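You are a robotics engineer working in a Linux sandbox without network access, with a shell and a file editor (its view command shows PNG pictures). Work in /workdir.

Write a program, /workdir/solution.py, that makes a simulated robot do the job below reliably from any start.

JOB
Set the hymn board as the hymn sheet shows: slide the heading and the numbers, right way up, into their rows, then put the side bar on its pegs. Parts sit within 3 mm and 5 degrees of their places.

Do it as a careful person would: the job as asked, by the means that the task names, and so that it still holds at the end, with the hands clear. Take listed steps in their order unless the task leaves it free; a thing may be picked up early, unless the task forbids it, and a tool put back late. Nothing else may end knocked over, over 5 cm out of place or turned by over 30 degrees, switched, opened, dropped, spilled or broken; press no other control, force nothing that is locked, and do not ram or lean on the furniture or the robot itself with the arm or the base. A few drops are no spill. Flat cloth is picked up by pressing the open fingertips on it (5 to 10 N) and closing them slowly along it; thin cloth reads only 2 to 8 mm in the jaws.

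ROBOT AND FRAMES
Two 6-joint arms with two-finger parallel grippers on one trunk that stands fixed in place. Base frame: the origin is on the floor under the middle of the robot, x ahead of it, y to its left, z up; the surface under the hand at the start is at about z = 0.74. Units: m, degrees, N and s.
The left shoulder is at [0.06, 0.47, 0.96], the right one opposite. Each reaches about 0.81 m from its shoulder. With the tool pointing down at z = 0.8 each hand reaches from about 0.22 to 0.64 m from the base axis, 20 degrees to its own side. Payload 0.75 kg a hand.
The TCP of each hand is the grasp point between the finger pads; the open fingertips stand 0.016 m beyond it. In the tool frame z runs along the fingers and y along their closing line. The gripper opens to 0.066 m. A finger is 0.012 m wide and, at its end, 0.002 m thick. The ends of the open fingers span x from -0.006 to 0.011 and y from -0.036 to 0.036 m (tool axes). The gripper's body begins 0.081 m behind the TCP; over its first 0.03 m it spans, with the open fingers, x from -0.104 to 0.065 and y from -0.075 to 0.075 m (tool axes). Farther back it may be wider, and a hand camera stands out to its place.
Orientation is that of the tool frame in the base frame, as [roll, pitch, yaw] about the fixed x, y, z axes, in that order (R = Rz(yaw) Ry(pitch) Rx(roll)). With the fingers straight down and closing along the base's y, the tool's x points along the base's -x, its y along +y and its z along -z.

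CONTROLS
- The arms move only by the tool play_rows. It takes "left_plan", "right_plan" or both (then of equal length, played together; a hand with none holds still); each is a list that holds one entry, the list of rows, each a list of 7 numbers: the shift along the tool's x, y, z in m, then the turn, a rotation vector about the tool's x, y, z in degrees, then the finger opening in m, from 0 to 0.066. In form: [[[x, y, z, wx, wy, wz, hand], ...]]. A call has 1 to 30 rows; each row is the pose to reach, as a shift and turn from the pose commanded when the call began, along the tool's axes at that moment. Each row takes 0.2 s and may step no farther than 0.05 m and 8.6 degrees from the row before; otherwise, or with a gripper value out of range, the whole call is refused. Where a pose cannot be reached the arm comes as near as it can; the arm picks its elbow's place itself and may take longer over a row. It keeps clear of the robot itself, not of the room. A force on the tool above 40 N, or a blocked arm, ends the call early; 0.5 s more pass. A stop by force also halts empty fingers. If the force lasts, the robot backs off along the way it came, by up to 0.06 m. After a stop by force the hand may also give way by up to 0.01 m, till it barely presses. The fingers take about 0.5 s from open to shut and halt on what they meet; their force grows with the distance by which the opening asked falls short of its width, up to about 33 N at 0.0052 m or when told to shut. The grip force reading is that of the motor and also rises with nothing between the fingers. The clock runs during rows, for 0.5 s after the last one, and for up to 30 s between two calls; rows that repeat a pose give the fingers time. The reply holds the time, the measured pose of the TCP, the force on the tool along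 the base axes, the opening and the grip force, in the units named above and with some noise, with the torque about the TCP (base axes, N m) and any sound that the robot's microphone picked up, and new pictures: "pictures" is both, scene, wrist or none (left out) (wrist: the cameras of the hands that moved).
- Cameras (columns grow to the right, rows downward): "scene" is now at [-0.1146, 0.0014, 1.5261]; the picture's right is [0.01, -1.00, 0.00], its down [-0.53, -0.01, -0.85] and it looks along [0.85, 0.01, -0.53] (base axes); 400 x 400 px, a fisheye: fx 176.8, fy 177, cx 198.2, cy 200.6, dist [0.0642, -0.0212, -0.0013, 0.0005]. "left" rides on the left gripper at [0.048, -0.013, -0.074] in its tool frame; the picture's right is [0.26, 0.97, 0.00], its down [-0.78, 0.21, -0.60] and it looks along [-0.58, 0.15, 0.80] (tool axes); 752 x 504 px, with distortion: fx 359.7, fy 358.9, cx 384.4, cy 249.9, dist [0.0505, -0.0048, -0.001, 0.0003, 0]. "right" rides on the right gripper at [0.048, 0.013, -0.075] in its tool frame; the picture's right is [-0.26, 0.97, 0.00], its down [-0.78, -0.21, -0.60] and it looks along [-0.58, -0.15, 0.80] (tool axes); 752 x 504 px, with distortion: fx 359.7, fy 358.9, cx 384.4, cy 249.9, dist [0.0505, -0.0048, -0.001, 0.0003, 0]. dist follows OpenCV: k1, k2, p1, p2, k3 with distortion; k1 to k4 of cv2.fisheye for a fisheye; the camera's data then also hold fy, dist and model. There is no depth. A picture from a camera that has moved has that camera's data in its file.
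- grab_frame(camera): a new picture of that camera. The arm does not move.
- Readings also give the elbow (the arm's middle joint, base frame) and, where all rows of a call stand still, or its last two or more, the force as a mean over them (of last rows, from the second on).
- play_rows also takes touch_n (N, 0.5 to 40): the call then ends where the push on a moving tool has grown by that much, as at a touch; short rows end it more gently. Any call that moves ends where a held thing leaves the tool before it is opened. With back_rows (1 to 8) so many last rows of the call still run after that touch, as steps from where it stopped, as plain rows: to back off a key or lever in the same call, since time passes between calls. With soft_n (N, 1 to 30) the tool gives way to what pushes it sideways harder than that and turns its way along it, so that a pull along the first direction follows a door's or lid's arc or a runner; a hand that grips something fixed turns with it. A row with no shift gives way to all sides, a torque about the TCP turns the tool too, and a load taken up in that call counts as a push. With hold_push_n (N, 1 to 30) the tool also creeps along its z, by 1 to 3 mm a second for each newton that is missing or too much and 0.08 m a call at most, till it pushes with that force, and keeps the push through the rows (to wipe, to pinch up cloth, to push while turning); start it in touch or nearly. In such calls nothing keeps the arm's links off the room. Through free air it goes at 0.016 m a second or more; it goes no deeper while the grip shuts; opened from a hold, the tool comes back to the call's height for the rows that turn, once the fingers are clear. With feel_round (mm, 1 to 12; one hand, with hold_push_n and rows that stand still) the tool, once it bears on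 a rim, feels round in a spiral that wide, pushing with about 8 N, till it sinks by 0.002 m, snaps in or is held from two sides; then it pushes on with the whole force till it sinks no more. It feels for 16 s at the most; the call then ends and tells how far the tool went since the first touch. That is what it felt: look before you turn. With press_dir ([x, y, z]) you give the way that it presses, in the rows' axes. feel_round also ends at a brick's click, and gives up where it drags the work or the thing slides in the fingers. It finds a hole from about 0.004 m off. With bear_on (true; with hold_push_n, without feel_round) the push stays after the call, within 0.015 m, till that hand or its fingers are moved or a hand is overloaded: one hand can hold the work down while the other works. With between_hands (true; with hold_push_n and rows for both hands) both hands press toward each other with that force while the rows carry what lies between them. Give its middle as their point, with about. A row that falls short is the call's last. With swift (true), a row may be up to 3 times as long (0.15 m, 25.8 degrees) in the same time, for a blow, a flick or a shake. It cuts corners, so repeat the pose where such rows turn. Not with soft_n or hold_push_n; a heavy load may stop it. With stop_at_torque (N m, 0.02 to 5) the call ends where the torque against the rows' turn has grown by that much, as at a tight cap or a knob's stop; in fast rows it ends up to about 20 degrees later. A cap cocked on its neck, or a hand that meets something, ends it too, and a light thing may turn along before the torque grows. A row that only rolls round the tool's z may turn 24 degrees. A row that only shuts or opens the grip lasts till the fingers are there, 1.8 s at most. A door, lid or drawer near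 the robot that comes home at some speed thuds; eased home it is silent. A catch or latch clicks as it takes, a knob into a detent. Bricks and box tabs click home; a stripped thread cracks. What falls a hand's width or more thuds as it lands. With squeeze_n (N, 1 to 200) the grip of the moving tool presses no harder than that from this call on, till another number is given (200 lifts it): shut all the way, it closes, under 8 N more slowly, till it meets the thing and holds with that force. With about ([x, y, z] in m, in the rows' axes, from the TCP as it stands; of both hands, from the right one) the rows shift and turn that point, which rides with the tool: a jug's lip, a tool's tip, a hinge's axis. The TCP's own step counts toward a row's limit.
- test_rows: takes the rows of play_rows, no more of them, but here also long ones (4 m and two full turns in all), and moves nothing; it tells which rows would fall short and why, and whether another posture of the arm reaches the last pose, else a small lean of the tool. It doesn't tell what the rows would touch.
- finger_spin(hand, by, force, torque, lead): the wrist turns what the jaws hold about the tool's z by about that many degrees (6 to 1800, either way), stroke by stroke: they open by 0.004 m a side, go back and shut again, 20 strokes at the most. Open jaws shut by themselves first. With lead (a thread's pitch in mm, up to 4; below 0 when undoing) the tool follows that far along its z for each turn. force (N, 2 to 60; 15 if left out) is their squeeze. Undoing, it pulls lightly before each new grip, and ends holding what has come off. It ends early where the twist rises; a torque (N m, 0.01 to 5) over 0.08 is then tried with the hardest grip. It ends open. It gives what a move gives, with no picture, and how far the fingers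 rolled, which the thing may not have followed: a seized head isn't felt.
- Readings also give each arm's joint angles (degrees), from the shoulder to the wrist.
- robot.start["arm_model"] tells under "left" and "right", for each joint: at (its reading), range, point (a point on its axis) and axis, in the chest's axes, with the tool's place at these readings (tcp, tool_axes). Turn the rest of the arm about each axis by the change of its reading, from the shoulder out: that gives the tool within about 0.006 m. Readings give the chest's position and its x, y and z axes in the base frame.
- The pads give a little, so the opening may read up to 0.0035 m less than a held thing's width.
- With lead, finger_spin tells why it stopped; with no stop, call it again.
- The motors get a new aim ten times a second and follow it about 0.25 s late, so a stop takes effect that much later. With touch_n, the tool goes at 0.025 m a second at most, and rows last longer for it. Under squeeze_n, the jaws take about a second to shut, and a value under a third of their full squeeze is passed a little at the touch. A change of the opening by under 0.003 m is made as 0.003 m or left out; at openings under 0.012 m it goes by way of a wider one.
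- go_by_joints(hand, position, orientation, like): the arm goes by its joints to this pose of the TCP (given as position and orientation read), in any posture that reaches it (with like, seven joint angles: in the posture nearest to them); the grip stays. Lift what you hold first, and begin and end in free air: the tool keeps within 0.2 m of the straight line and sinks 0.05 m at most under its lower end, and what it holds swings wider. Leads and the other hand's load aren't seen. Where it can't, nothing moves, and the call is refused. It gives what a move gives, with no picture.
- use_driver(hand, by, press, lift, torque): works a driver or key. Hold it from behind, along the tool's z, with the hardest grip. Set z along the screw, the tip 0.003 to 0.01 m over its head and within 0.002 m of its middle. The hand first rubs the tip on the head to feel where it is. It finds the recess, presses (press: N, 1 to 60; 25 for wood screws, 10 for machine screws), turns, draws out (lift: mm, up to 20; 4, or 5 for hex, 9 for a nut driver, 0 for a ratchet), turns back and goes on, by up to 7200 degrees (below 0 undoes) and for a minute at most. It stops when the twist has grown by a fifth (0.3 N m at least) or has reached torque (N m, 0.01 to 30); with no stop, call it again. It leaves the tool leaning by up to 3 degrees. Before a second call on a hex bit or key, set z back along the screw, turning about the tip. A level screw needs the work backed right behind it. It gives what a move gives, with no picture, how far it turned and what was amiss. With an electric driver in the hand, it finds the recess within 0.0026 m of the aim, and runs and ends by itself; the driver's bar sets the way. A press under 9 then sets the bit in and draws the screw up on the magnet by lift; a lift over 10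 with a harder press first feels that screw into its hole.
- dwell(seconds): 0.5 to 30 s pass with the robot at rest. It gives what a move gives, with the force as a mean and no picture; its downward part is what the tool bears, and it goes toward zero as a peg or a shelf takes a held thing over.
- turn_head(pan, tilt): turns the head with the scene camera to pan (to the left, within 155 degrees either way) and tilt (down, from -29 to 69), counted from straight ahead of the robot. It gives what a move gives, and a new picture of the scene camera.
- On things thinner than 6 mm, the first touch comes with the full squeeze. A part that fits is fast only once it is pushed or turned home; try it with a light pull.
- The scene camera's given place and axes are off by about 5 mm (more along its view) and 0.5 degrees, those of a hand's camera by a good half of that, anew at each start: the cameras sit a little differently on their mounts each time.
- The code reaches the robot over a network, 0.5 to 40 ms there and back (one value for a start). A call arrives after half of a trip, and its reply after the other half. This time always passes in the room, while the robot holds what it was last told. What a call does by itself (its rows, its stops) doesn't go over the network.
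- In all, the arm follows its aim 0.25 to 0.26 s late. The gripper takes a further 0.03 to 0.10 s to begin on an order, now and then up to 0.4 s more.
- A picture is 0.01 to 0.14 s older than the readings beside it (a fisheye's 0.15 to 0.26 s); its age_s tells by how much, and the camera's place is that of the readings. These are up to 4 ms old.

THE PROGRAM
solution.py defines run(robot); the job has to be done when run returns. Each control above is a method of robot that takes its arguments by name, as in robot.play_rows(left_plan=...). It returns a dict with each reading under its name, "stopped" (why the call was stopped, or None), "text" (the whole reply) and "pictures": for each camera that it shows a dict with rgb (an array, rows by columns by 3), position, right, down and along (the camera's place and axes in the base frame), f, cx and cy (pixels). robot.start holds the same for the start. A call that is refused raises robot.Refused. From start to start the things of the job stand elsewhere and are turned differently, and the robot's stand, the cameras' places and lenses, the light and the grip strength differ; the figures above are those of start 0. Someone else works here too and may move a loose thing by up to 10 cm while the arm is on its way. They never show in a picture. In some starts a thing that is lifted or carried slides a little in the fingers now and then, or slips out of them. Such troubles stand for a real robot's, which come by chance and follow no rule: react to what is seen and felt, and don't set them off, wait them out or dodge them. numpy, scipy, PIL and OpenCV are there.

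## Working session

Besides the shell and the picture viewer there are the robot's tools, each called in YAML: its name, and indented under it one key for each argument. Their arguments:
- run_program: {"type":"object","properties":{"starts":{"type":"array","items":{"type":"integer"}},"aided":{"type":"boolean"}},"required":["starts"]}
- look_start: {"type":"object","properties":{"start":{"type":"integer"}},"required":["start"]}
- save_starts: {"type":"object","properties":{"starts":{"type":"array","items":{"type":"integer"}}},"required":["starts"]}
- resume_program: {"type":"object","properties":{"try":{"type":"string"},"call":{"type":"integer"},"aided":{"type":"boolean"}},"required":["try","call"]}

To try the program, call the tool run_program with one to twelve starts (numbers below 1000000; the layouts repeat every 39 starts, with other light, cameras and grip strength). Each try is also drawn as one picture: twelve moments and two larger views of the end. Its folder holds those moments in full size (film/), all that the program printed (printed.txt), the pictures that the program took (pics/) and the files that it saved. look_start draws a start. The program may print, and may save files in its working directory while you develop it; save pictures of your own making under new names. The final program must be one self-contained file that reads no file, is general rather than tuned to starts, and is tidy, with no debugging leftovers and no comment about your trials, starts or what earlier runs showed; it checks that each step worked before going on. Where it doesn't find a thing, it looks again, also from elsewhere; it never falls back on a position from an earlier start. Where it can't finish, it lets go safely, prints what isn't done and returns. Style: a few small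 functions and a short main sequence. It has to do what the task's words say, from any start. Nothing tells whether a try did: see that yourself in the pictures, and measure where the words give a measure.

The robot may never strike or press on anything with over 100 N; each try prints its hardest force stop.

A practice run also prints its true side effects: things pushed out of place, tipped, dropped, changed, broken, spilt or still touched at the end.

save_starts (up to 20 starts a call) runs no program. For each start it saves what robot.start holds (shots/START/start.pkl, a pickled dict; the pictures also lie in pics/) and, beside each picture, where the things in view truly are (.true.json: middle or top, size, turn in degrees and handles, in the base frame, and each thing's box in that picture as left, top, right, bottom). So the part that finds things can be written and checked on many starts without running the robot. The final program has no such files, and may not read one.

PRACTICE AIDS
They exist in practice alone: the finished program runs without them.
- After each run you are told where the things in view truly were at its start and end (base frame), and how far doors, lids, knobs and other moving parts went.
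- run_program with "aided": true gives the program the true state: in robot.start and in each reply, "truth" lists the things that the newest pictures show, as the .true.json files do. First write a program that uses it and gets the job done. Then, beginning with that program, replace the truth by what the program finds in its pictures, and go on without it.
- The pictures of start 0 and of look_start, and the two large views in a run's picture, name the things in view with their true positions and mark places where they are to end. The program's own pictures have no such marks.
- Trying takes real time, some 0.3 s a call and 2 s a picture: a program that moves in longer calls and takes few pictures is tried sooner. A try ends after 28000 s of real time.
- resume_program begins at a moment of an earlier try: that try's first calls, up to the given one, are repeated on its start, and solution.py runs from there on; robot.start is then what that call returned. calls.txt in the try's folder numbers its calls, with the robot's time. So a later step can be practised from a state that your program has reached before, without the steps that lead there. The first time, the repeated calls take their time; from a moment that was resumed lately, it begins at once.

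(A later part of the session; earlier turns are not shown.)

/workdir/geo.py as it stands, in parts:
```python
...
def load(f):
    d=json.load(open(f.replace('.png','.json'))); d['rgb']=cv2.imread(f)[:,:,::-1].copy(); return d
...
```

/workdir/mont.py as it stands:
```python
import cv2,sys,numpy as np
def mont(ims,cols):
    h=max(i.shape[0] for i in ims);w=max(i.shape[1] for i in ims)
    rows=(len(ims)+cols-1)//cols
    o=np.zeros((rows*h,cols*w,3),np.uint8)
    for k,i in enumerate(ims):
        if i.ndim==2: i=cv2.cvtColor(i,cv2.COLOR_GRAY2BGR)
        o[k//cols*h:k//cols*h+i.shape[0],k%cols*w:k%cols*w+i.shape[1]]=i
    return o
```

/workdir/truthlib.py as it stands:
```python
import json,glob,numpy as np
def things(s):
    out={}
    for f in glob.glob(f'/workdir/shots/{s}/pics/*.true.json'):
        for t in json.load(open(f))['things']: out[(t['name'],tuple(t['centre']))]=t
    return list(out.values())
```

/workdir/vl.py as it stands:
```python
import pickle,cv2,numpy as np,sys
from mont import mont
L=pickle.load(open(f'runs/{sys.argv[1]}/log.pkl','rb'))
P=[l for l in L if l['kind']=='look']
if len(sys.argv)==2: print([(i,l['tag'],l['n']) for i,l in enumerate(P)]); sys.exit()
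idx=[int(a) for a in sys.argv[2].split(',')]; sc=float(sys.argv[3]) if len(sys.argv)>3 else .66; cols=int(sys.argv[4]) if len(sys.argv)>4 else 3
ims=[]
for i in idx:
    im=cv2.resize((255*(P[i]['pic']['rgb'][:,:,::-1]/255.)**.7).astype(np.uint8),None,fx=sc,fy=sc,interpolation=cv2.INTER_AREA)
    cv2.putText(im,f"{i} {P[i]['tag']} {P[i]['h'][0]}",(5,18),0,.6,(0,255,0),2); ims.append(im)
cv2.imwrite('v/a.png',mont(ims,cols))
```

```bash
cd /workdir && cat x1.py x3.py x6.py x7.py feas.py
```

```text
def calib(arm, board):
    sights = []
    for heading, lean, d, u in ((0, 20, 200, 40), (40, 0, 180, 20), (80, -5, 170, 0), (150, -20, 200, 60), (-20, 30, 160, 40), (-25, 5, 230, 0)):
        pose = view_pose(arm, apply(board, [u * -arm.side - 20 * arm.side, -90, 15]), heading * arm.side, lean, d)
        if not arm.reaches(pose):
            print('unreach', heading, lean, arm.joints(pose)); continue
        arm.move(pose, speed=160)
        shot = arm.look('cal')
        if not sights:
            f = fit_mount(arm, shot.lens); print('mount', f.share, untwist(inv(arm.stated_mount) @ arm.mount))
            shot.pose = arm.pose @ arm.mount
        fit = search(shot, BOARD, board, 20, 0.6)
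        sights.append(sighting(arm, shot, fit))
        err, mount, board, res = solve_errors(arm, sights, board)
        arm.error = err
        print(round(fit.share, 2), fit.count, flat(fit.pose), err, flat(board), np.abs(res).max())
    arm.mount = mount
    print('mount', untwist(inv(arm.stated_mount) @ arm.mount))
    return board


def run(robot):
    robot = Spy(robot)
    try:
        arms = [Arm(robot, 'left'), Arm(robot, 'right')]
        for a in arms:
            a.sync()
            a.park = shift(300, 380 * a.side, 960) @ hand_pose(40 * a.side, 0)
            a.move(a.park, speed=200)
        rs = np.random.RandomState(0)
        for a in arms:
            board = calib(a, shift(448, 61, 740) @ turn('z', -98))
            for k in range(14):
                while True:
                    p = shift(rs.uniform(280, 560), a.side * rs.uniform(-50, 300), rs.uniform(820, 850)) @ hand_pose(rs.uniform(-15, 15), rs.uniform(0, 30))
                    if a.reaches(p) and a.reaches(raised(p, -25)): break
                a.move(p, speed=150)
                e1 = untwist(inv(p) @ a.pose)
                p = raised(p, -25)
                a.move(p, speed=60)
                e2 = untwist(inv(p) @ a.pose)
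                n = robot.n
                ok = a.settle(p, (0.3, 0.3, 0.4))
                print(e1, e2, ok, robot.n - n, untwist(inv(p) @ a.pose))
            print(a.drift)
            a.move(a.park, speed=200)
    finally:
        dump()


def run(robot):
    robot = Spy(robot)
    try:
        L, a = preset(robot)
        for card, row, lean, push in ((shift(352.6, -120, 753) @ turn('z', -88.6), 4, 8, 45), (shift(434.2, -118, 753) @ turn('z', -87), 3, 25, 100), (shift(435, -186, 753) @ turn('z', -88), 2, 32, 45)):
            g = grip_on(90, lean)
            seat = shift(84, ROWS[row], FLOOR)
            print('reach', a.reaches(card @ g), a.reaches(a.board @ seat @ g))
            a.asked = 52
            a.move(raised(card @ g, 60), raised(card @ g, 20))
            s = a.look('pre')
            f = Fit(s, NUMBER, card, (5, 5, .5, .2, .2, 3), 15); card = f.pose
            print('card', f.share, f.count, flat(card))
            a.move(raised(card @ g, 1), speed=30)
            n = robot.n
            print(a.settle(card @ g, (1.5, 1.5, 0.5), card), robot.n - n, flat(inv(card) @ a.pose @ inv(g)))
            a.grip(0, squeeze_n=8)
            print('opening', a.opening, flat(inv(card) @ a.pose @ inv(g)))
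            s = a.look('shut')
            a.move(raised(a.pose, 40), speed=60)
            s = a.look('held')
            f = Fit(s, NUMBER, a.pose @ inv(g), (2, 3, 1.5, 5, 2, 2), 12)
            print('held', f.share, f.count, flat(g @ inv(a.pose) @ f.pose), a.opening)
            g = inv(f.pose) @ a.pose
            a.move(raised(a.board @ seat @ g, 40), raised(a.board @ seat @ g, 12))
            s, fb = see_board(a, [(NUMBER, a.pose @ inv(g))], 'over')
            f = Fit(s, NUMBER, a.pose @ inv(g), (2, 3, 1.5, 5, 2, 2), 8)
            print('over', fb.share, f.share, f.count, flat(g @ inv(a.pose) @ f.pose), flat(inv(a.board @ seat) @ f.pose))
            g = inv(f.pose) @ a.pose
            a.slide(raised(a.board @ seat @ g, 5), speed=20)
            n = robot.n
            print(a.settle(raised(a.board @ seat @ g, 4), (1.5, 0.5, 1), a.board), robot.n - n, flat(inv(a.board @ seat) @ a.pose @ inv(g)))
            a.slide(raised(a.board @ seat @ g, -2), speed=10)
            print('down', flat(inv(a.board @ seat) @ a.pose @ inv(g)), a.force)
            s, fb = see_board(a, [(NUMBER, a.pose @ inv(g))], 'seated')
            f = Fit(s, NUMBER, a.pose @ inv(g), (2, 3, 1.5, 5, 2, 2), 8)
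            print('seated', fb.share, f.share, flat(inv(a.board @ seat) @ f.pose))
            a.grip(43)
            s = a.look('open')
            f = Fit(s, NUMBER, f.pose, (2, 3, 1.5, 5, 2, 2), 8)
            print('open', a.opening, f.share, flat(inv(a.board @ seat) @ f.pose))
            a.slide(a.board @ seat @ shift(-push, 0, -1) @ g, speed=40)
            s, fb = see_board(a, [], 'pushed')
            print('pushed', flat(inv(a.board @ seat) @ a.pose @ inv(g)), flat(a.board), a.force)
            a.move(raised(a.pose, 40))
            a.look('up')
    finally:
        dump()


def pick(a, shape, card, g, opening, squeeze=8):
    a.asked = opening
    a.move(raised(card @ g, 70), raised(card @ g, 25))
    f = Fit(a.look('pre'), shape, card, (5, 5, .5, .2, .2, 3), 15); card = f.pose
    print('part', f.share, f.count, flat(card))
    a.move(raised(card @ g, 1), speed=30)
    print(a.settle(card @ g, (1.5, 1.5, 0.5), card), flat(inv(card) @ a.pose @ inv(g)))
    a.grip(0, squeeze_n=squeeze)
    print('opening', a.opening, flat(inv(card) @ a.pose @ inv(g)))
    a.move(raised(a.pose, 40), speed=60)
    f = Fit(a.look('held'), shape, a.pose @ inv(g), (2, 2, 1.5, 3, 3, 2), 12)
    print('held', f.share, f.count, flat(g @ inv(a.pose) @ f.pose), a.opening)
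    return inv(f.pose) @ a.pose


def drag(a, row, x0, x1, heading, lean, press):
    a.asked = 0
    p0, p1 = (a.board @ grip_on(heading, lean, x, ROWS[row], FLOOR + 3) for x in (x0, x1))
    print('drag reach', a.reaches(p0), a.reaches(p1))
    a.move(raised(a.pose, 15), raised(p0, 25), raised(p0, 5))
    a.slide(raised(p0, -press), speed=15)
    print('pressed', flat(inv(a.board) @ a.pose @ inv(grip_on(heading, lean))), a.force)
    a.slide(raised(p1, -press), speed=30)
    print('dragged', flat(inv(a.board) @ a.pose @ inv(grip_on(heading, lean))), a.force)
    a.move(raised(a.pose, 40))
    a.grip(66)
    s, fb = see_board(a, [], 'dragged')
    print(fb.share, flat(a.board))
    return s


def run(robot):
    robot = Spy(robot)
    try:
        L, a = preset(robot)
        for pos, heading, lean in (((420, -250, 930), -90, 30), ((300, -400, 930), -40, 35), ((470, -300, 960), -120, 25)):
            a.move(shift(*pos) @ hand_pose(heading, lean)); a.look('drum')
        a.move(shift(500, -170, 900) @ hand_pose(-90, 0))
        g = pick(a, HEADING, shift(542, -150, 753) @ turn('z', -87.5), grip_on(0, -10, 30), 64)
        def nose(x, z, tilt): return a.board @ shift(x, ROWS[0], FLOOR + z) @ turn('y', -tilt) @ shift(57)
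        def show(tag): print(tag, flat(inv(a.board @ shift(0, ROWS[0], FLOOR)) @ a.pose @ inv(g) @ shift(-57)), a.force)
        print('reach', a.reaches(nose(66, 0, 3) @ g), a.reaches(nose(44, 0, 1) @ g))
        a.move(nose(70, 40, 3) @ g, nose(70, 12, 3) @ g)
        s, fb = see_board(a, [(HEADING, a.pose @ inv(g))], 'over'); print(fb.share, fb.count, flat(a.board))
        a.slide(nose(68, 5, 3) @ g, speed=20)
        print(a.settle(nose(68, 4, 3) @ g, (1.5, 0.5, 1), a.board, apply(inv(g), [-57, 0, 0]))); show('above')
        a.slide(nose(68, -1.5, 3) @ g, speed=10); show('down'); a.look('down')
        a.slide(nose(48, -1.5, 2) @ g, speed=15); show('in'); a.look('in')
        a.grip(62); a.look('open')
        a.move(raised(a.pose, 30)); a.look('up')
        s = drag(a, 0, 100, 45, 10, -30, 4)
        s = drag(a, 0, 95, 42, 10, -30, 4)
        f = Fit(s, HEADING, a.board @ shift(-2, ROWS[0], FLOOR), (5, .5, .3, .2, .2, .5), 15, [(BOARD, a.board)]); print('head', f.share, flat(inv(a.board) @ f.pose))
        g = pick(a, NUMBER, shift(434.2, -118, 753) @ turn('z', -87), grip_on(90, 20), 52)
        seat = shift(84, ROWS[2], FLOOR)
        a.move(raised(a.board @ seat @ g, 40), raised(a.board @ seat @ g, 12))
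        s, fb = see_board(a, [(NUMBER, a.pose @ inv(g))], 'over')
        a.slide(raised(a.board @ seat @ g, 5), speed=20)
        a.settle(a.board @ seat @ shift(0, 2.5, 4) @ g, (1.5, 0.5, 1), a.board)
        a.slide(a.board @ seat @ shift(0, 2.5, 0) @ g, speed=10)
        print('down', flat(inv(a.board @ seat) @ a.pose @ inv(g)), a.force)
        a.grip(46); a.move(raised(a.pose, 20)); a.look('offset')
        s = drag(a, 2, 92, 45, 90, 20, 3)
        for y0, y1 in ((-10, -120), (10, 120)):
            row = 3
            g0 = a.board @ grip_on(90, 8, 0, ROWS[row] + y0, FLOOR + 1.5)
            g1 = shift(y1 - y0) @ g0
            print('reach', a.reaches(g0), a.reaches(g1))
            a.asked = 60
            a.move(raised(g0, 40), raised(g0, 5)); a.settle(g0, (2, 2, 0.7), a.board)
            for k in range(1, 5):
                a.slide(shift((y1 - y0) * k / 4 * 0.7) @ g0, speed=25)
                print('pull', flat(a.pose)[:3] - flat(g0)[:3], a.force)
            a.slide(shift(-np.sign(y1) * 6) @ raised(a.pose, 3), raised(a.pose, 40))
            a.board = shift(np.sign(y1) * 65) @ a.board
            fb = search(a.look('pulled'), BOARD, a.board, 20, 0.6); a.board = fb.pose; print(fb.share, flat(a.board))
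        a.move(raised(a.pose, 60), a.park)
        L.board = L.board @ inv(shift(448, 65.8, 740) @ turn('z', -97.5)) @ a.board
        a = L
        a.move(shift(400, 420, 900) @ hand_pose(170, 0))
        bar = shift(413, 455, 740) @ turn('z', -95)
        g = grip_on(-90, 0, 0, 0, 5)
        a.move(view_pose(a, apply(bar, [0, 0, 15]), 175, 0, 260)); f = search(a.look('bar'), BAR, bar, 15, .6); print(f.share, flat(f.pose))
        bar = levelled(f.pose, 740)
        g = pick(a, BAR, bar, grip_on(-90, -14, 0, 0, 5), 66, 30)
        a.move(raised(a.board @ BAR_SEAT @ g, 60), raised(a.board @ BAR_SEAT @ g, 25))
        s, fb = see_board(a, [(BAR, a.pose @ inv(g))], 'barover'); print(fb.share, fb.count, flat(a.board))
        f = Fit(s, BAR, a.pose @ inv(g), (1, 3, 1.5, 3, 1, 1), 8); print(f.share, f.count, flat(g @ inv(a.pose) @ f.pose)); g = inv(f.pose) @ a.pose
        a.slide(raised(a.board @ BAR_SEAT @ g, 15), speed=20)
        print(a.settle(raised(a.board @ BAR_SEAT @ g, 14), (0.5, 0.5, 1.5), a.board), flat(inv(a.board @ BAR_SEAT) @ a.pose @ inv(g)))
        a.slide(raised(a.board @ BAR_SEAT @ g, -3), speed=10)
        print('bar down', flat(inv(a.board @ BAR_SEAT) @ a.pose @ inv(g)), a.force); a.look('bardown')
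        a.grip(66); a.move(raised(a.pose, 60)); a.look('end')
    finally:
        dump()


def pick(a, shape, card, g, opening, squeeze=8):
    a.asked = opening
    a.move(raised(card @ g, 70), raised(card @ g, 25))
    f = Fit(a.look('pre'), shape, card, (5, 5, .5, .2, .2, 3), 15); card = f.pose
    print('part', f.share, f.count, flat(card))
    a.move(raised(card @ g, 1), speed=30)
    print(a.settle(card @ g, (1.5, 1.5, 0.5), card), flat(inv(card) @ a.pose @ inv(g)))
    a.grip(0, squeeze_n=squeeze)
    print('opening', a.opening, flat(inv(card) @ a.pose @ inv(g)))
    a.move(raised(a.pose, 40), speed=60)
    f = Fit(a.look('held'), shape, a.pose @ inv(g), (2, 2, 1.5, 3, 3, 2), 12)
    print('held', f.share, f.count, flat(g @ inv(a.pose) @ f.pose), a.opening)
    return inv(f.pose) @ a.pose


def drag(a, row, x0, x1, heading, lean, press):
    a.asked = 0
    p0, p1 = (a.board @ grip_on(heading, lean, x, ROWS[row], FLOOR + 3) for x in (x0, x1))
    print('drag reach', a.reaches(p0), a.reaches(p1))
    a.move(raised(a.pose, 15), raised(p0, 25), raised(p0, 5))
    a.slide(raised(p0, -press), speed=15)
    print('pressed', flat(inv(a.board) @ a.pose @ inv(grip_on(heading, lean))), a.force)
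    a.slide(raised(p1, -press), speed=30)
    print('dragged', flat(inv(a.board) @ a.pose @ inv(grip_on(heading, lean))), a.force)
    a.move(raised(a.pose, 40))
    a.grip(66)
    s, fb = see_board(a, [], 'dragged')
    print(fb.share, flat(a.board))
    return s


def run(robot):
    robot = Spy(robot)
    try:
        robot.start['pictures'] = {h: robot.grab_frame(camera=h)['pictures'][h] for h in ('left', 'right')}
        L, a = preset(robot)
        at = np.array([84., 3.])
        def where():
            a.asked = 66
            a.move(raised(a.pose, 30), a.board @ grip_on(90, 20, 70, ROWS[2] - 10, FLOOR + 45))
            s, fb = see_board(a, [], 'where')
            f = max((Fit(s, NUMBER, a.board @ shift(x, ROWS[2], FLOOR), (5, 2, .5, 2, 2, 2), 15, [(BOARD, a.board)]) for x in range(20, 100, 8)), key=lambda f: f.count)
            c = flat(inv(a.board @ shift(0, ROWS[2], FLOOR)) @ f.pose)
            print('card', round(f.share, 2), c, 'board', flat(a.board))
            return c[:2]
        a.move(a.board @ grip_on(90, 20, 70, ROWS[2] - 10, FLOOR + 95))
        at = where()
        for d, press, lean, op in (((0, -7), 3, 20, 0), ((-25, 0), 3, 20, 0), ((25, 0), 6, 20, 0), ((-25, 0), 3, 30, 20), ((25, 0), 10, 15, 20)):
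            a.asked = op
            p0 = a.board @ grip_on(90, lean, at[0], ROWS[2] + at[1], FLOOR + 3)
            p1 = a.board @ grip_on(90, lean, at[0] + d[0], ROWS[2] + at[1] + d[1], FLOOR + 3)
            a.move(raised(p0, 25), raised(p0, 5))
            a.slide(raised(p0, -press), speed=15); u = flat(inv(a.board) @ a.pose @ inv(grip_on(90, lean)))[:3]; f0 = a.force
            a.slide(raised(p1, -press), speed=20)
            print(d, press, a.reaches(p1), u, flat(inv(a.board) @ a.pose @ inv(grip_on(90, lean)))[:3] - u, f0, a.force)
            at = where()
        for y0, y1 in ((-10, -90), (10, 90)):
            row = 4
            g0 = a.board @ grip_on(90, 5, 10, ROWS[row] + y0, FLOOR + 1.5)
            g1 = shift(y1 - y0) @ g0
            print('reach', a.reaches(g0), a.reaches(g1))
            a.asked = 60
            a.move(raised(g0, 40), raised(g0, 5)); a.settle(g0, (2, 2, 0.7), a.board)
            for k in range(1, 5):
                a.slide(shift((y1 - y0) * k / 4 * 0.7) @ g0, speed=25)
                print('pull', flat(a.pose)[:3] - flat(g0)[:3], a.force)
            a.slide(shift(-np.sign(y1) * 6) @ raised(a.pose, 3), raised(a.pose, 40))
            a.board = shift(np.sign(y1) * 45) @ a.board
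            fb = search(a.look('pulled'), BOARD, a.board, 20, 0.6); a.board = fb.pose; print(fb.share, flat(a.board))
        a.move(raised(a.pose, 60), a.park)
        L.board = L.board @ inv(shift(448, 65.8, 740) @ turn('z', -97.5)) @ a.board
        a = L
        a.move(shift(400, 420, 900) @ hand_pose(170, 0))
        bar = shift(413, 455, 740) @ turn('z', -95)
        g = grip_on(-90, 0, 0, 0, 5)
        a.move(view_pose(a, apply(bar, [0, 0, 15]), 175, 0, 260)); f = search(a.look('bar'), BAR, bar, 15, .6); print(f.share, flat(f.pose))
        bar = levelled(f.pose, 740)
        g = pick(a, BAR, bar, grip_on(-90, -14, 0, 0, 5), 66, 30)
        a.move(raised(a.board @ BAR_SEAT @ g, 60), raised(a.board @ BAR_SEAT @ g, 25))
        s, fb = see_board(a, [(BAR, a.pose @ inv(g))], 'barover'); print(fb.share, fb.count, flat(a.board))
        f = Fit(s, BAR, a.pose @ inv(g), (1, 3, 1.5, 3, 1, 1), 8); print(f.share, f.count, flat(g @ inv(a.pose) @ f.pose)); g = inv(f.pose) @ a.pose
        a.slide(raised(a.board @ BAR_SEAT @ g, 15), speed=20)
        print(a.settle(raised(a.board @ BAR_SEAT @ g, 14), (0.5, 0.5, 1.5), a.board), flat(inv(a.board @ BAR_SEAT) @ a.pose @ inv(g)))
        a.slide(raised(a.board @ BAR_SEAT @ g, -3), speed=10)
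        print('bar down', flat(inv(a.board @ BAR_SEAT) @ a.pose @ inv(g)), a.force); a.look('bardown')
        a.grip(66); a.move(raised(a.pose, 60)); a.look('end')
    finally:
        dump()
from lib import *
from truthlib import things
import pickle,sys,time
exec(open('dev.py').read().split('def grip_on')[1].join(['def grip_on','']).split('def see_board')[0])
class R: pass
r=R(); r.start=pickle.load(open('shots/0/start.pkl','rb'))
arms=[Arm(r,'left'),Arm(r,'right')]
def P(t): return shift(t['centre'][0]*1000,t['centre'][1]*1000,t['foot_top_z'][0]*1000)@turn('z',t['yaw'])
LE=[-40,-32,-24,-16,-8,0,8,16,24,31]
W=[grip_on(h,l) for h in(90,-90) for l in LE]
H=[grip_on(h,l) for h in(0,180) for l in LE]
HH=[grip_on(h,l,30) for h in(0,180) for l in LE]
BG=[grip_on(h,l,0,y,6) for h in(90,-90) for l in LE for y in (0,)]
def ok(pose,G): return np.array([[a.reaches(pose@g) and a.reaches(raised(pose@g,25)) for g in G] for a in arms])
def legs(start,goal,G,Gf,relays):
    s=ok(start,G); g=ok(goal,G); g[:,len(Gf):]=False
    if not s.any(): return 'P'
    if not g.any(): return 'G'
    if (s&g).any(): return '1'
    A=[x for x in relays if (x&s).any()]
    if any((x&g).any() for x in A): return '2'
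    s2=np.any(A,0) if A else s
    if any((x&g).any() and (x&s2).any() for x in relays): return '3'
    return 'X'
def layout(s):
    T=things(s); B=P([t for t in T if t['name']=='hymn board'][0])
    C=[P(t) for t in T if t['name']=='number card']
    Lc=[c for c in C if c[1,3]>B[1,3]]; Rc=[c for c in C if c[1,3]<B[1,3]]
    def order(cs):
        ax=np.linalg.svd(np.array([c[:2,3] for c in cs])-np.mean([c[:2,3] for c in cs],0))[2]
        a=np.mean([c[:2,1] for c in cs],0); cs=sorted(cs,key=lambda c:c[:2,3]@a)
        return [c for k in range(0,len(cs),2) for c in sorted(cs[k:k+2],key=lambda c:-c[1,3])]
    return B,list(zip('23214735',order(Lc)))+list(zip('1548',order(Rc))),P([t for t in T if t['name']=='heading card'][0]),P([t for t in T if t['name']=='side bar'][0])
if __name__=='__main__':
  for s in range(39):
    B0,C,Hd,Bar=layout(s)
    for pull in (0,45,90,135):
        B=shift(-pull)@B0
        rel=[B@shift(x,y,18)@turn('z',a) for y in RAILS for x in(-35,0,25,45) for a in(0,180)]+[B@shift(-83.5,y,27)@turn('z',a) for y in ROWS for a in(0,180)]
        rn=[ok(p,W+H) for p in rel]
        rows=[1,1,1,2,2,2,3,3,3,4,4,4]; digits='147235382514'
        res=[[legs(c,B@shift(84,ROWS[r],12),W+H,W,rn) if d==e else '-' for d,c in C] for r,e in zip(rows,digits)]
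        cost=np.array([[{'1':1,'2':2,'3':3,'-':999}.get(x,20) for x in row] for row in res]); i,j=linear_sum_assignment(cost)
        out=''.join(res[a][b] for a,b in zip(i,j))
        rh=[ok(B@shift(x,y,18)@turn('z',a),HH) for y in RAILS for x in(0,20) for a in(0,180)]
        h=legs(Hd,B@shift(112,ROWS[0],12),HH,HH,rh)
        rb=[ok(B@shift(x,y,18),BG) for y in(-140,-100,-60,-20) for x in(-30,0,25,50)]
        b=min(legs(Bar@turn('z',a),B@BAR_SEAT,BG,BG,rb) for a in(0,180))
        D=[grip_on(hd,l) for hd in range(0,360,20) for l in (-44,-30,0,31)]
        dr=''.join('1' if (ok(B@shift(94,y,15),D)&ok(B@shift(44,y,15),D)).any() else 'X' for y in ROWS)
        print(s,B0[:2,3].round(),round(yaw_of(B0)),'pull',pull,out,'head',h,'bar',b,'drag',dr,flush=True)
        if all(c in '123' for c in out+h+b+dr): break
```

```bash
cd /workdir && python3 vl.py 019_start0; ls runs; ls shots/0 shots/0/pics; python3 -c "
import json
print(json.dumps(json.load(open('shots/0/pics/000_scene.true.json')))[:3500])"
```

```text
[(0, 'where', 9), (1, 'where', 14), (2, 'where', 19), (3, 'where', 24), (4, 'where', 29), (5, 'where', 34), (6, 'pulled', 52), (7, 'pulled', 63), (8, 'bar', 67), (9, 'pre', 69), (10, 'held', 74), (11, 'barover', 76), (12, 'bardown', 91), (13, 'end', 94)]
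003_start5
004_start0
005_start0
006_start0
007_start0
008_start0
009_start0
010_start0
011_start0
012_start0
013_start0
014_start0
015_start0
016_start0
017_start0
018_start0
019_start0
shots/0:
pics
start.pkl

shots/0/pics:
000_left.json
000_left.png
000_left.true.json
000_right.json
000_right.png
000_right.true.json
000_scene.json
000_scene.png
000_scene.true.json
{"time_s": 0.0, "things": [{"name": "hymn board", "centre": [0.448, 0.061, 0.754], "size": [0.216, 0.355, 0.027], "yaw": -98.0, "tilt": 0, "foot_top_z": [0.74, 0.767], "box": [156, 243, 212, 302]}, {"name": "side bar", "centre": [0.406, 0.461, 0.747], "size": [0.049, 0.313, 0.015], "yaw": 85.0, "tilt": 0, "foot_top_z": [0.74, 0.755], "box": [93, 245, 134, 298]}, {"name": "number card", "centre": [0.377, 0.265, 0.754], "size": [0.038, 0.052, 0.003], "yaw": -87.0, "tilt": 0, "foot_top_z": [0.753, 0.756], "box": [143, 271, 153, 281]}, {"name": "number card", "centre": [0.459, 0.333, 0.754], "size": [0.038, 0.052, 0.003], "yaw": -91.0, "tilt": 0, "foot_top_z": [0.753, 0.756], "box": [134, 258, 144, 267]}, {"name": "number card", "centre": [0.459, 0.265, 0.754], "size": [0.038, 0.052, 0.003], "yaw": -91.0, "tilt": 0, "foot_top_z": [0.753, 0.756], "box": [147, 259, 156, 268]}, {"name": "number card", "centre": [0.295, 0.333, 0.754], "size": [0.038, 0.052, 0.003], "yaw": -92.0, "tilt": 0, "foot_top_z": [0.753, 0.756], "box": [124, 283, 137, 294]}, {"name": "number card", "centre": [0.541, 0.333, 0.754], "size": [0.038, 0.052, 0.003], "yaw": -89.0, "tilt": 0, "foot_top_z": [0.753, 0.756], "box": [139, 248, 147, 255]}, {"name": "number card", "centre": [0.353, -0.191, 0.754], "size": [0.038, 0.052, 0.003], "yaw": -91.0, "tilt": 0, "foot_top_z": [0.753, 0.756], "box": [234, 278, 244, 288]}, {"name": "number card", "centre":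 [0.295, 0.265, 0.754], "size": [0.038, 0.052, 0.003], "yaw": -90.0, "tilt": 0, "foot_top_z": [0.753, 0.756], "box": [138, 285, 150, 296]}, {"name": "number card", "centre": [0.435, -0.19, 0.754], "size": [0.038, 0.052, 0.003], "yaw": -88.0, "tilt": 0, "foot_top_z": [0.753, 0.756], "box": [233, 265, 242, 273]}, {"name": "number card", "centre": [0.377, 0.333, 0.754], "size": [0.038, 0.052, 0.003], "yaw": -90.0, "tilt": 0, "foot_top_z": [0.753, 0.756], "box": [130, 270, 141, 280]}, {"name": "number card", "centre": [0.541, 0.265, 0.754], "size": [0.038, 0.052, 0.003], "yaw": -91.0, "tilt": 0, "foot_top_z": [0.753, 0.756], "box": [149, 248, 158, 256]}, {"name": "number card", "centre": [0.352, -0.123, 0.754], "size": [0.038, 0.052, 0.003], "yaw": -89.0, "tilt": 0, "foot_top_z": [0.753, 0.756], "box": [221, 278, 230, 288]}, {"name": "number card", "centre": [0.434, -0.122, 0.754], "size": [0.038, 0.052, 0.003], "yaw": -87.0, "tilt": 0, "foot_top_z": [0.753, 0.756], "box": [220, 265, 229, 274]}, {"name": "heading card", "centre": [0.541, -0.154, 0.754], "size": [0.114, 0.052, 0.003], "yaw": -88.0, "tilt": 0, "foot_top_z": [0.753, 0.756], "box": [218, 250, 239, 258]}, {"name": "card rest", "centre": [0.476, -0.155, 0.746], "size": [0.132, 0.324, 0.013], "yaw": -89.0, "tilt": 0, "foot_top_z": [0.74, 0.753], "box": [215, 242, 250, 292]}]}
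```

View /workdir/start0/pics/000_scene.png

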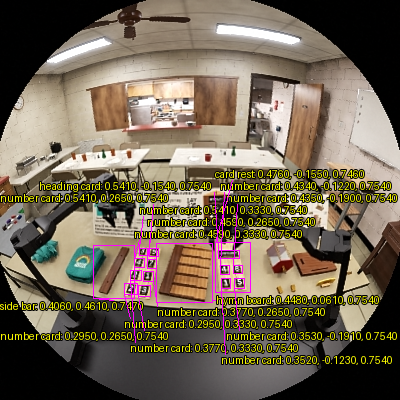

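```bash
cd /workdir && python3 vl.py 019_start0 0,1,2,6,8,10,11,12,13 0.6 3
```

```text
(no output)
```

View /workdir/v/a.png

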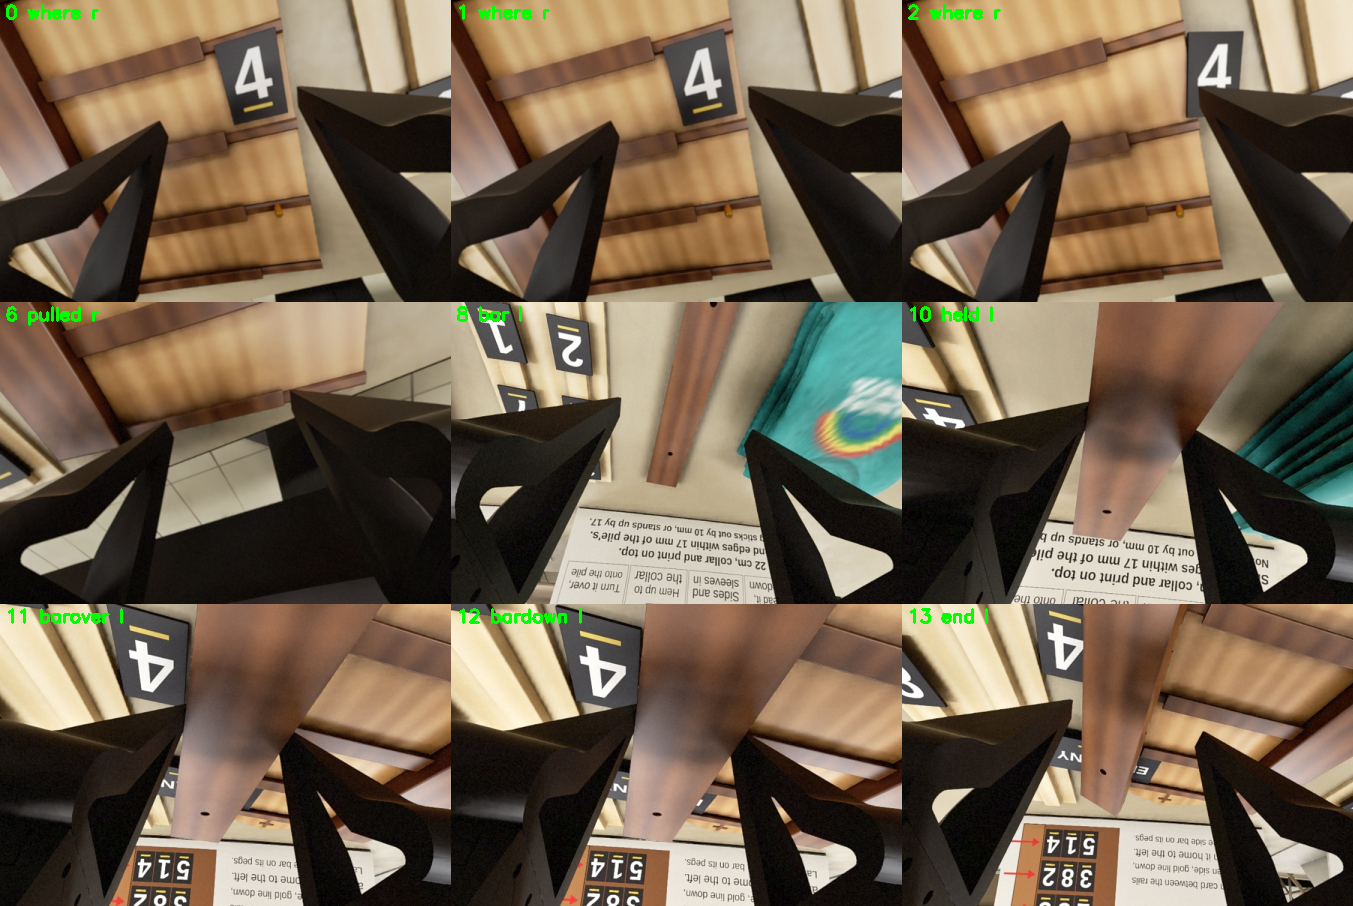

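```bash
cd /workdir && cat > t7.py <<'E'
from truthlib import things
import numpy as np
for s in range(39):
    T=things(s)
    g=lambda n:[t for t in T if t['name']==n]
    b=g('hymn board')[0]; r=g('side bar')[0]; h=g('heading card')[0]
    print(s,'board',b['centre'][:2],b['yaw'],'bar',r['centre'][:2],r['yaw'],'head',h['centre'][:2],h['yaw'],'cards',len(g('number card')),int(min(t['yaw'] for t in g('number card'))),int(max(t['yaw'] for t in g('number card'))), sorted({t['name'] for t in T}-{'hymn board','side bar','heading card','number card'}))
E
python3 t7.py; python3 - <<'E'
import pickle,cv2,numpy as np
L=pickle.load(open('/workdir/runs/019_start0/log.pkl','rb'))
P=[l for l in L if l['kind']=='look']
a=P[13]['pic']['rgb'][330:504,100:450,::-1]; a=cv2.rotate(cv2.resize(a,None,fx=3,fy=3,interpolation=cv2.INTER_CUBIC),cv2.ROTATE_180)
b=P[0]['pic']['rgb'][310:390,420:520,::-1]; b=cv2.resize(b,None,fx=522/80,fy=522/80,interpolation=cv2.INTER_CUBIC)
cv2.imwrite('/workdir/v/a.png',np.hstack([a,b[:522]]))
E
```

```text
0 board [0.448, 0.061] -98.0 bar [0.406, 0.461] 85.0 head [0.541, -0.154] -88.0 cards 12 -92 -87 ['card rest']
1 board [0.431, 0.046] -84.0 bar [0.438, 0.387] -91.0 head [0.49, -0.228] -102.0 cards 12 -106 -84 ['card rest']
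2 board [0.524, -0.062] -86.0 bar [0.564, 0.336] -105.0 head [0.579, -0.3] -86.0 cards 12 -97 -86 ['card rest']
3 board [0.391, 0.027] -89.0 bar [0.362, 0.383] 75.0 head [0.45, -0.27] -96.0 cards 12 -99 -88 ['card rest']
4 board [0.434, 0.039] -87.0 bar [0.408, 0.419] -101.0 head [0.499, -0.176] -84.0 cards 12 -92 -84 ['card rest']
5 board [0.529, 0.098] 95.0 bar [0.575, 0.463] -84.0 head [0.617, -0.123] -83.0 cards 12 -91 -82 ['card rest']
6 board [0.436, 0.141] -88.0 bar [0.482, 0.542] -90.0 head [0.53, -0.08] -96.0 cards 12 -99 -87 ['card rest']
7 board [0.457, 0.115] -90.0 bar [0.459, 0.458] -98.0 head [0.485, -0.097] -88.0 cards 12 -93 -87 ['card rest']
8 board [0.449, -0.048] -84.0 bar [0.449, 0.351] -101.0 head [0.517, -0.282] -77.0 cards 12 -97 -77 ['card rest']
9 board [0.583, 0.061] -90.0 bar [0.621, 0.403] -95.0 head [0.635, -0.18] -74.0 cards 12 -87 -73 ['folded teal t-shirt']
10 board [0.469, 0.05] -89.0 bar [0.481, 0.455] 87.0 head [0.543, -0.19] -71.0 cards 12 -93 -70 ['card rest']
11 board [0.483, -0.06] -92.0 bar [0.483, 0.337] -104.0 head [0.601, -0.315] -101.0 cards 12 -104 -87 ['card rest']
12 board [0.456, -0.028] -92.0 bar [0.402, 0.37] 78.0 head [0.53, -0.285] -79.0 cards 12 -98 -78 ['card rest']
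13 board [0.55, -0.044] -86.0 bar [0.523, 0.367] -86.0 head [0.634, -0.288] -88.0 cards 12 -103 -87 ['card rest']
14 board [0.5, 0.154] -83.0 bar [0.508, 0.554] 93.0 head [0.605, -0.099] -89.0 cards 12 -92 -87 ['card rest']
15 board [0.451, -0.05] -87.0 bar [0.432, 0.355] 83.0 head [0.47, -0.277] -87.0 cards 12 -93 -86 ['card rest']
16 board [0.558, 0.122] -89.0 bar [0.579, 0.494] -93.0 head [0.609, -0.148] -103.0 cards 12 -106 -87 ['card rest']
17 board [0.432, 0.058] 86.0 bar [0.405, 0.483] -88.0 head [0.512, -0.191] -99.0 cards 12 -102 -85 ['card rest']
18 board [0.431, 0.067] -89.0 bar [0.418, 0.448] -93.0 head [0.52, -0.168] -82.0 cards 12 -94 -82 ['card rest']
19 board [0.438, 0.112] -95.0 bar [0.427, 0.512] 91.0 head [0.573, -0.103] -89.0 cards 12 -92 -84 ['card rest']
20 board [0.535, 0.046] -85.0 bar [0.569, 0.434] -77.0 head [0.617, -0.209] -93.0 cards 12 -97 -89 ['card rest']
21 board [0.479, 0.058] -85.0 bar [0.482, 0.459] 86.0 head [0.532, -0.213] -88.0 cards 12 -100 -88 ['card rest']
22 board [0.453, -0.024] -89.0 bar [0.427, 0.39] -111.0 head [0.494, -0.251] -95.0 cards 12 -98 -88 ['card rest']
23 board [0.5, 0.007] -89.0 bar [0.504, 0.39] -94.0 head [0.576, -0.252] -80.0 cards 12 -86 -80 ['card rest']
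24 board [0.372, 0.061] -87.0 bar [0.378, 0.421] 90.0 head [0.446, -0.216] -104.0 cards 12 -107 -86 ['card rest']
25 board [0.434, 0.007] -84.0 bar [0.472, 0.402] 105.0 head [0.498, -0.249] -87.0 cards 12 -93 -86 ['card rest']
26 board [0.527, 0.018] -90.0 bar [0.548, 0.391] -104.0 head [0.603, -0.261] -101.0 cards 12 -104 -85 ['card rest']
27 board [0.529, 0.108] -84.0 bar [0.534, 0.457] -84.0 head [0.618, -0.169] -108.0 cards 12 -111 -88 ['card rest']
28 board [0.526, 0.043] -90.0 bar [0.537, 0.393] -102.0 head [0.579, -0.218] -100.0 cards 12 -103 -84 ['card rest']
29 board [0.454, 0.12] -87.0 bar [0.404, 0.509] -73.0 head [0.506, -0.149] -97.0 cards 12 -100 -85 ['card rest']
30 board [0.55, 0.117] -89.0 bar [0.542, 0.452] -90.0 head [0.641, -0.151] -106.0 cards 12 -109 -85 ['card rest']
31 board [0.494, -0.023] -91.0 bar [0.45, 0.33] -101.0 head [0.582, -0.275] -85.0 cards 12 -95 -84 ['card rest']
32 board [0.526, 0.095] -86.0 bar [0.576, 0.475] -104.0 head [0.604, -0.15] -97.0 cards 12 -100 -92 ['card rest']
33 board [0.501, 0.07] -89.0 bar [0.45, 0.439] -108.0 head [0.544, -0.13] -85.0 cards 12 -90 -84 ['card rest']
34 board [0.477, 0.022] -86.0 bar [0.527, 0.392] -84.0 head [0.575, -0.229] -76.0 cards 12 -91 -75 ['card rest']
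35 board [0.417, 0.151] -90.0 bar [0.409, 0.506] -85.0 head [0.503, -0.06] -94.0 cards 12 -97 -81 ['card rest']
36 board [0.447, -0.012] -91.0 bar [0.449, 0.38] -103.0 head [0.527, -0.259] -102.0 cards 12 -106 -88 ['card rest']
37 board [0.474, 0.063] -92.0 bar [0.455, 0.441] -107.0 head [0.558, -0.21] -95.0 cards 12 -98 -83 ['card rest']
38 board [0.549, -0.004] -92.0 bar [0.57, 0.398] 75.0 head [0.575, -0.205] -88.0 cards 12 -91 -86 ['card rest']
```

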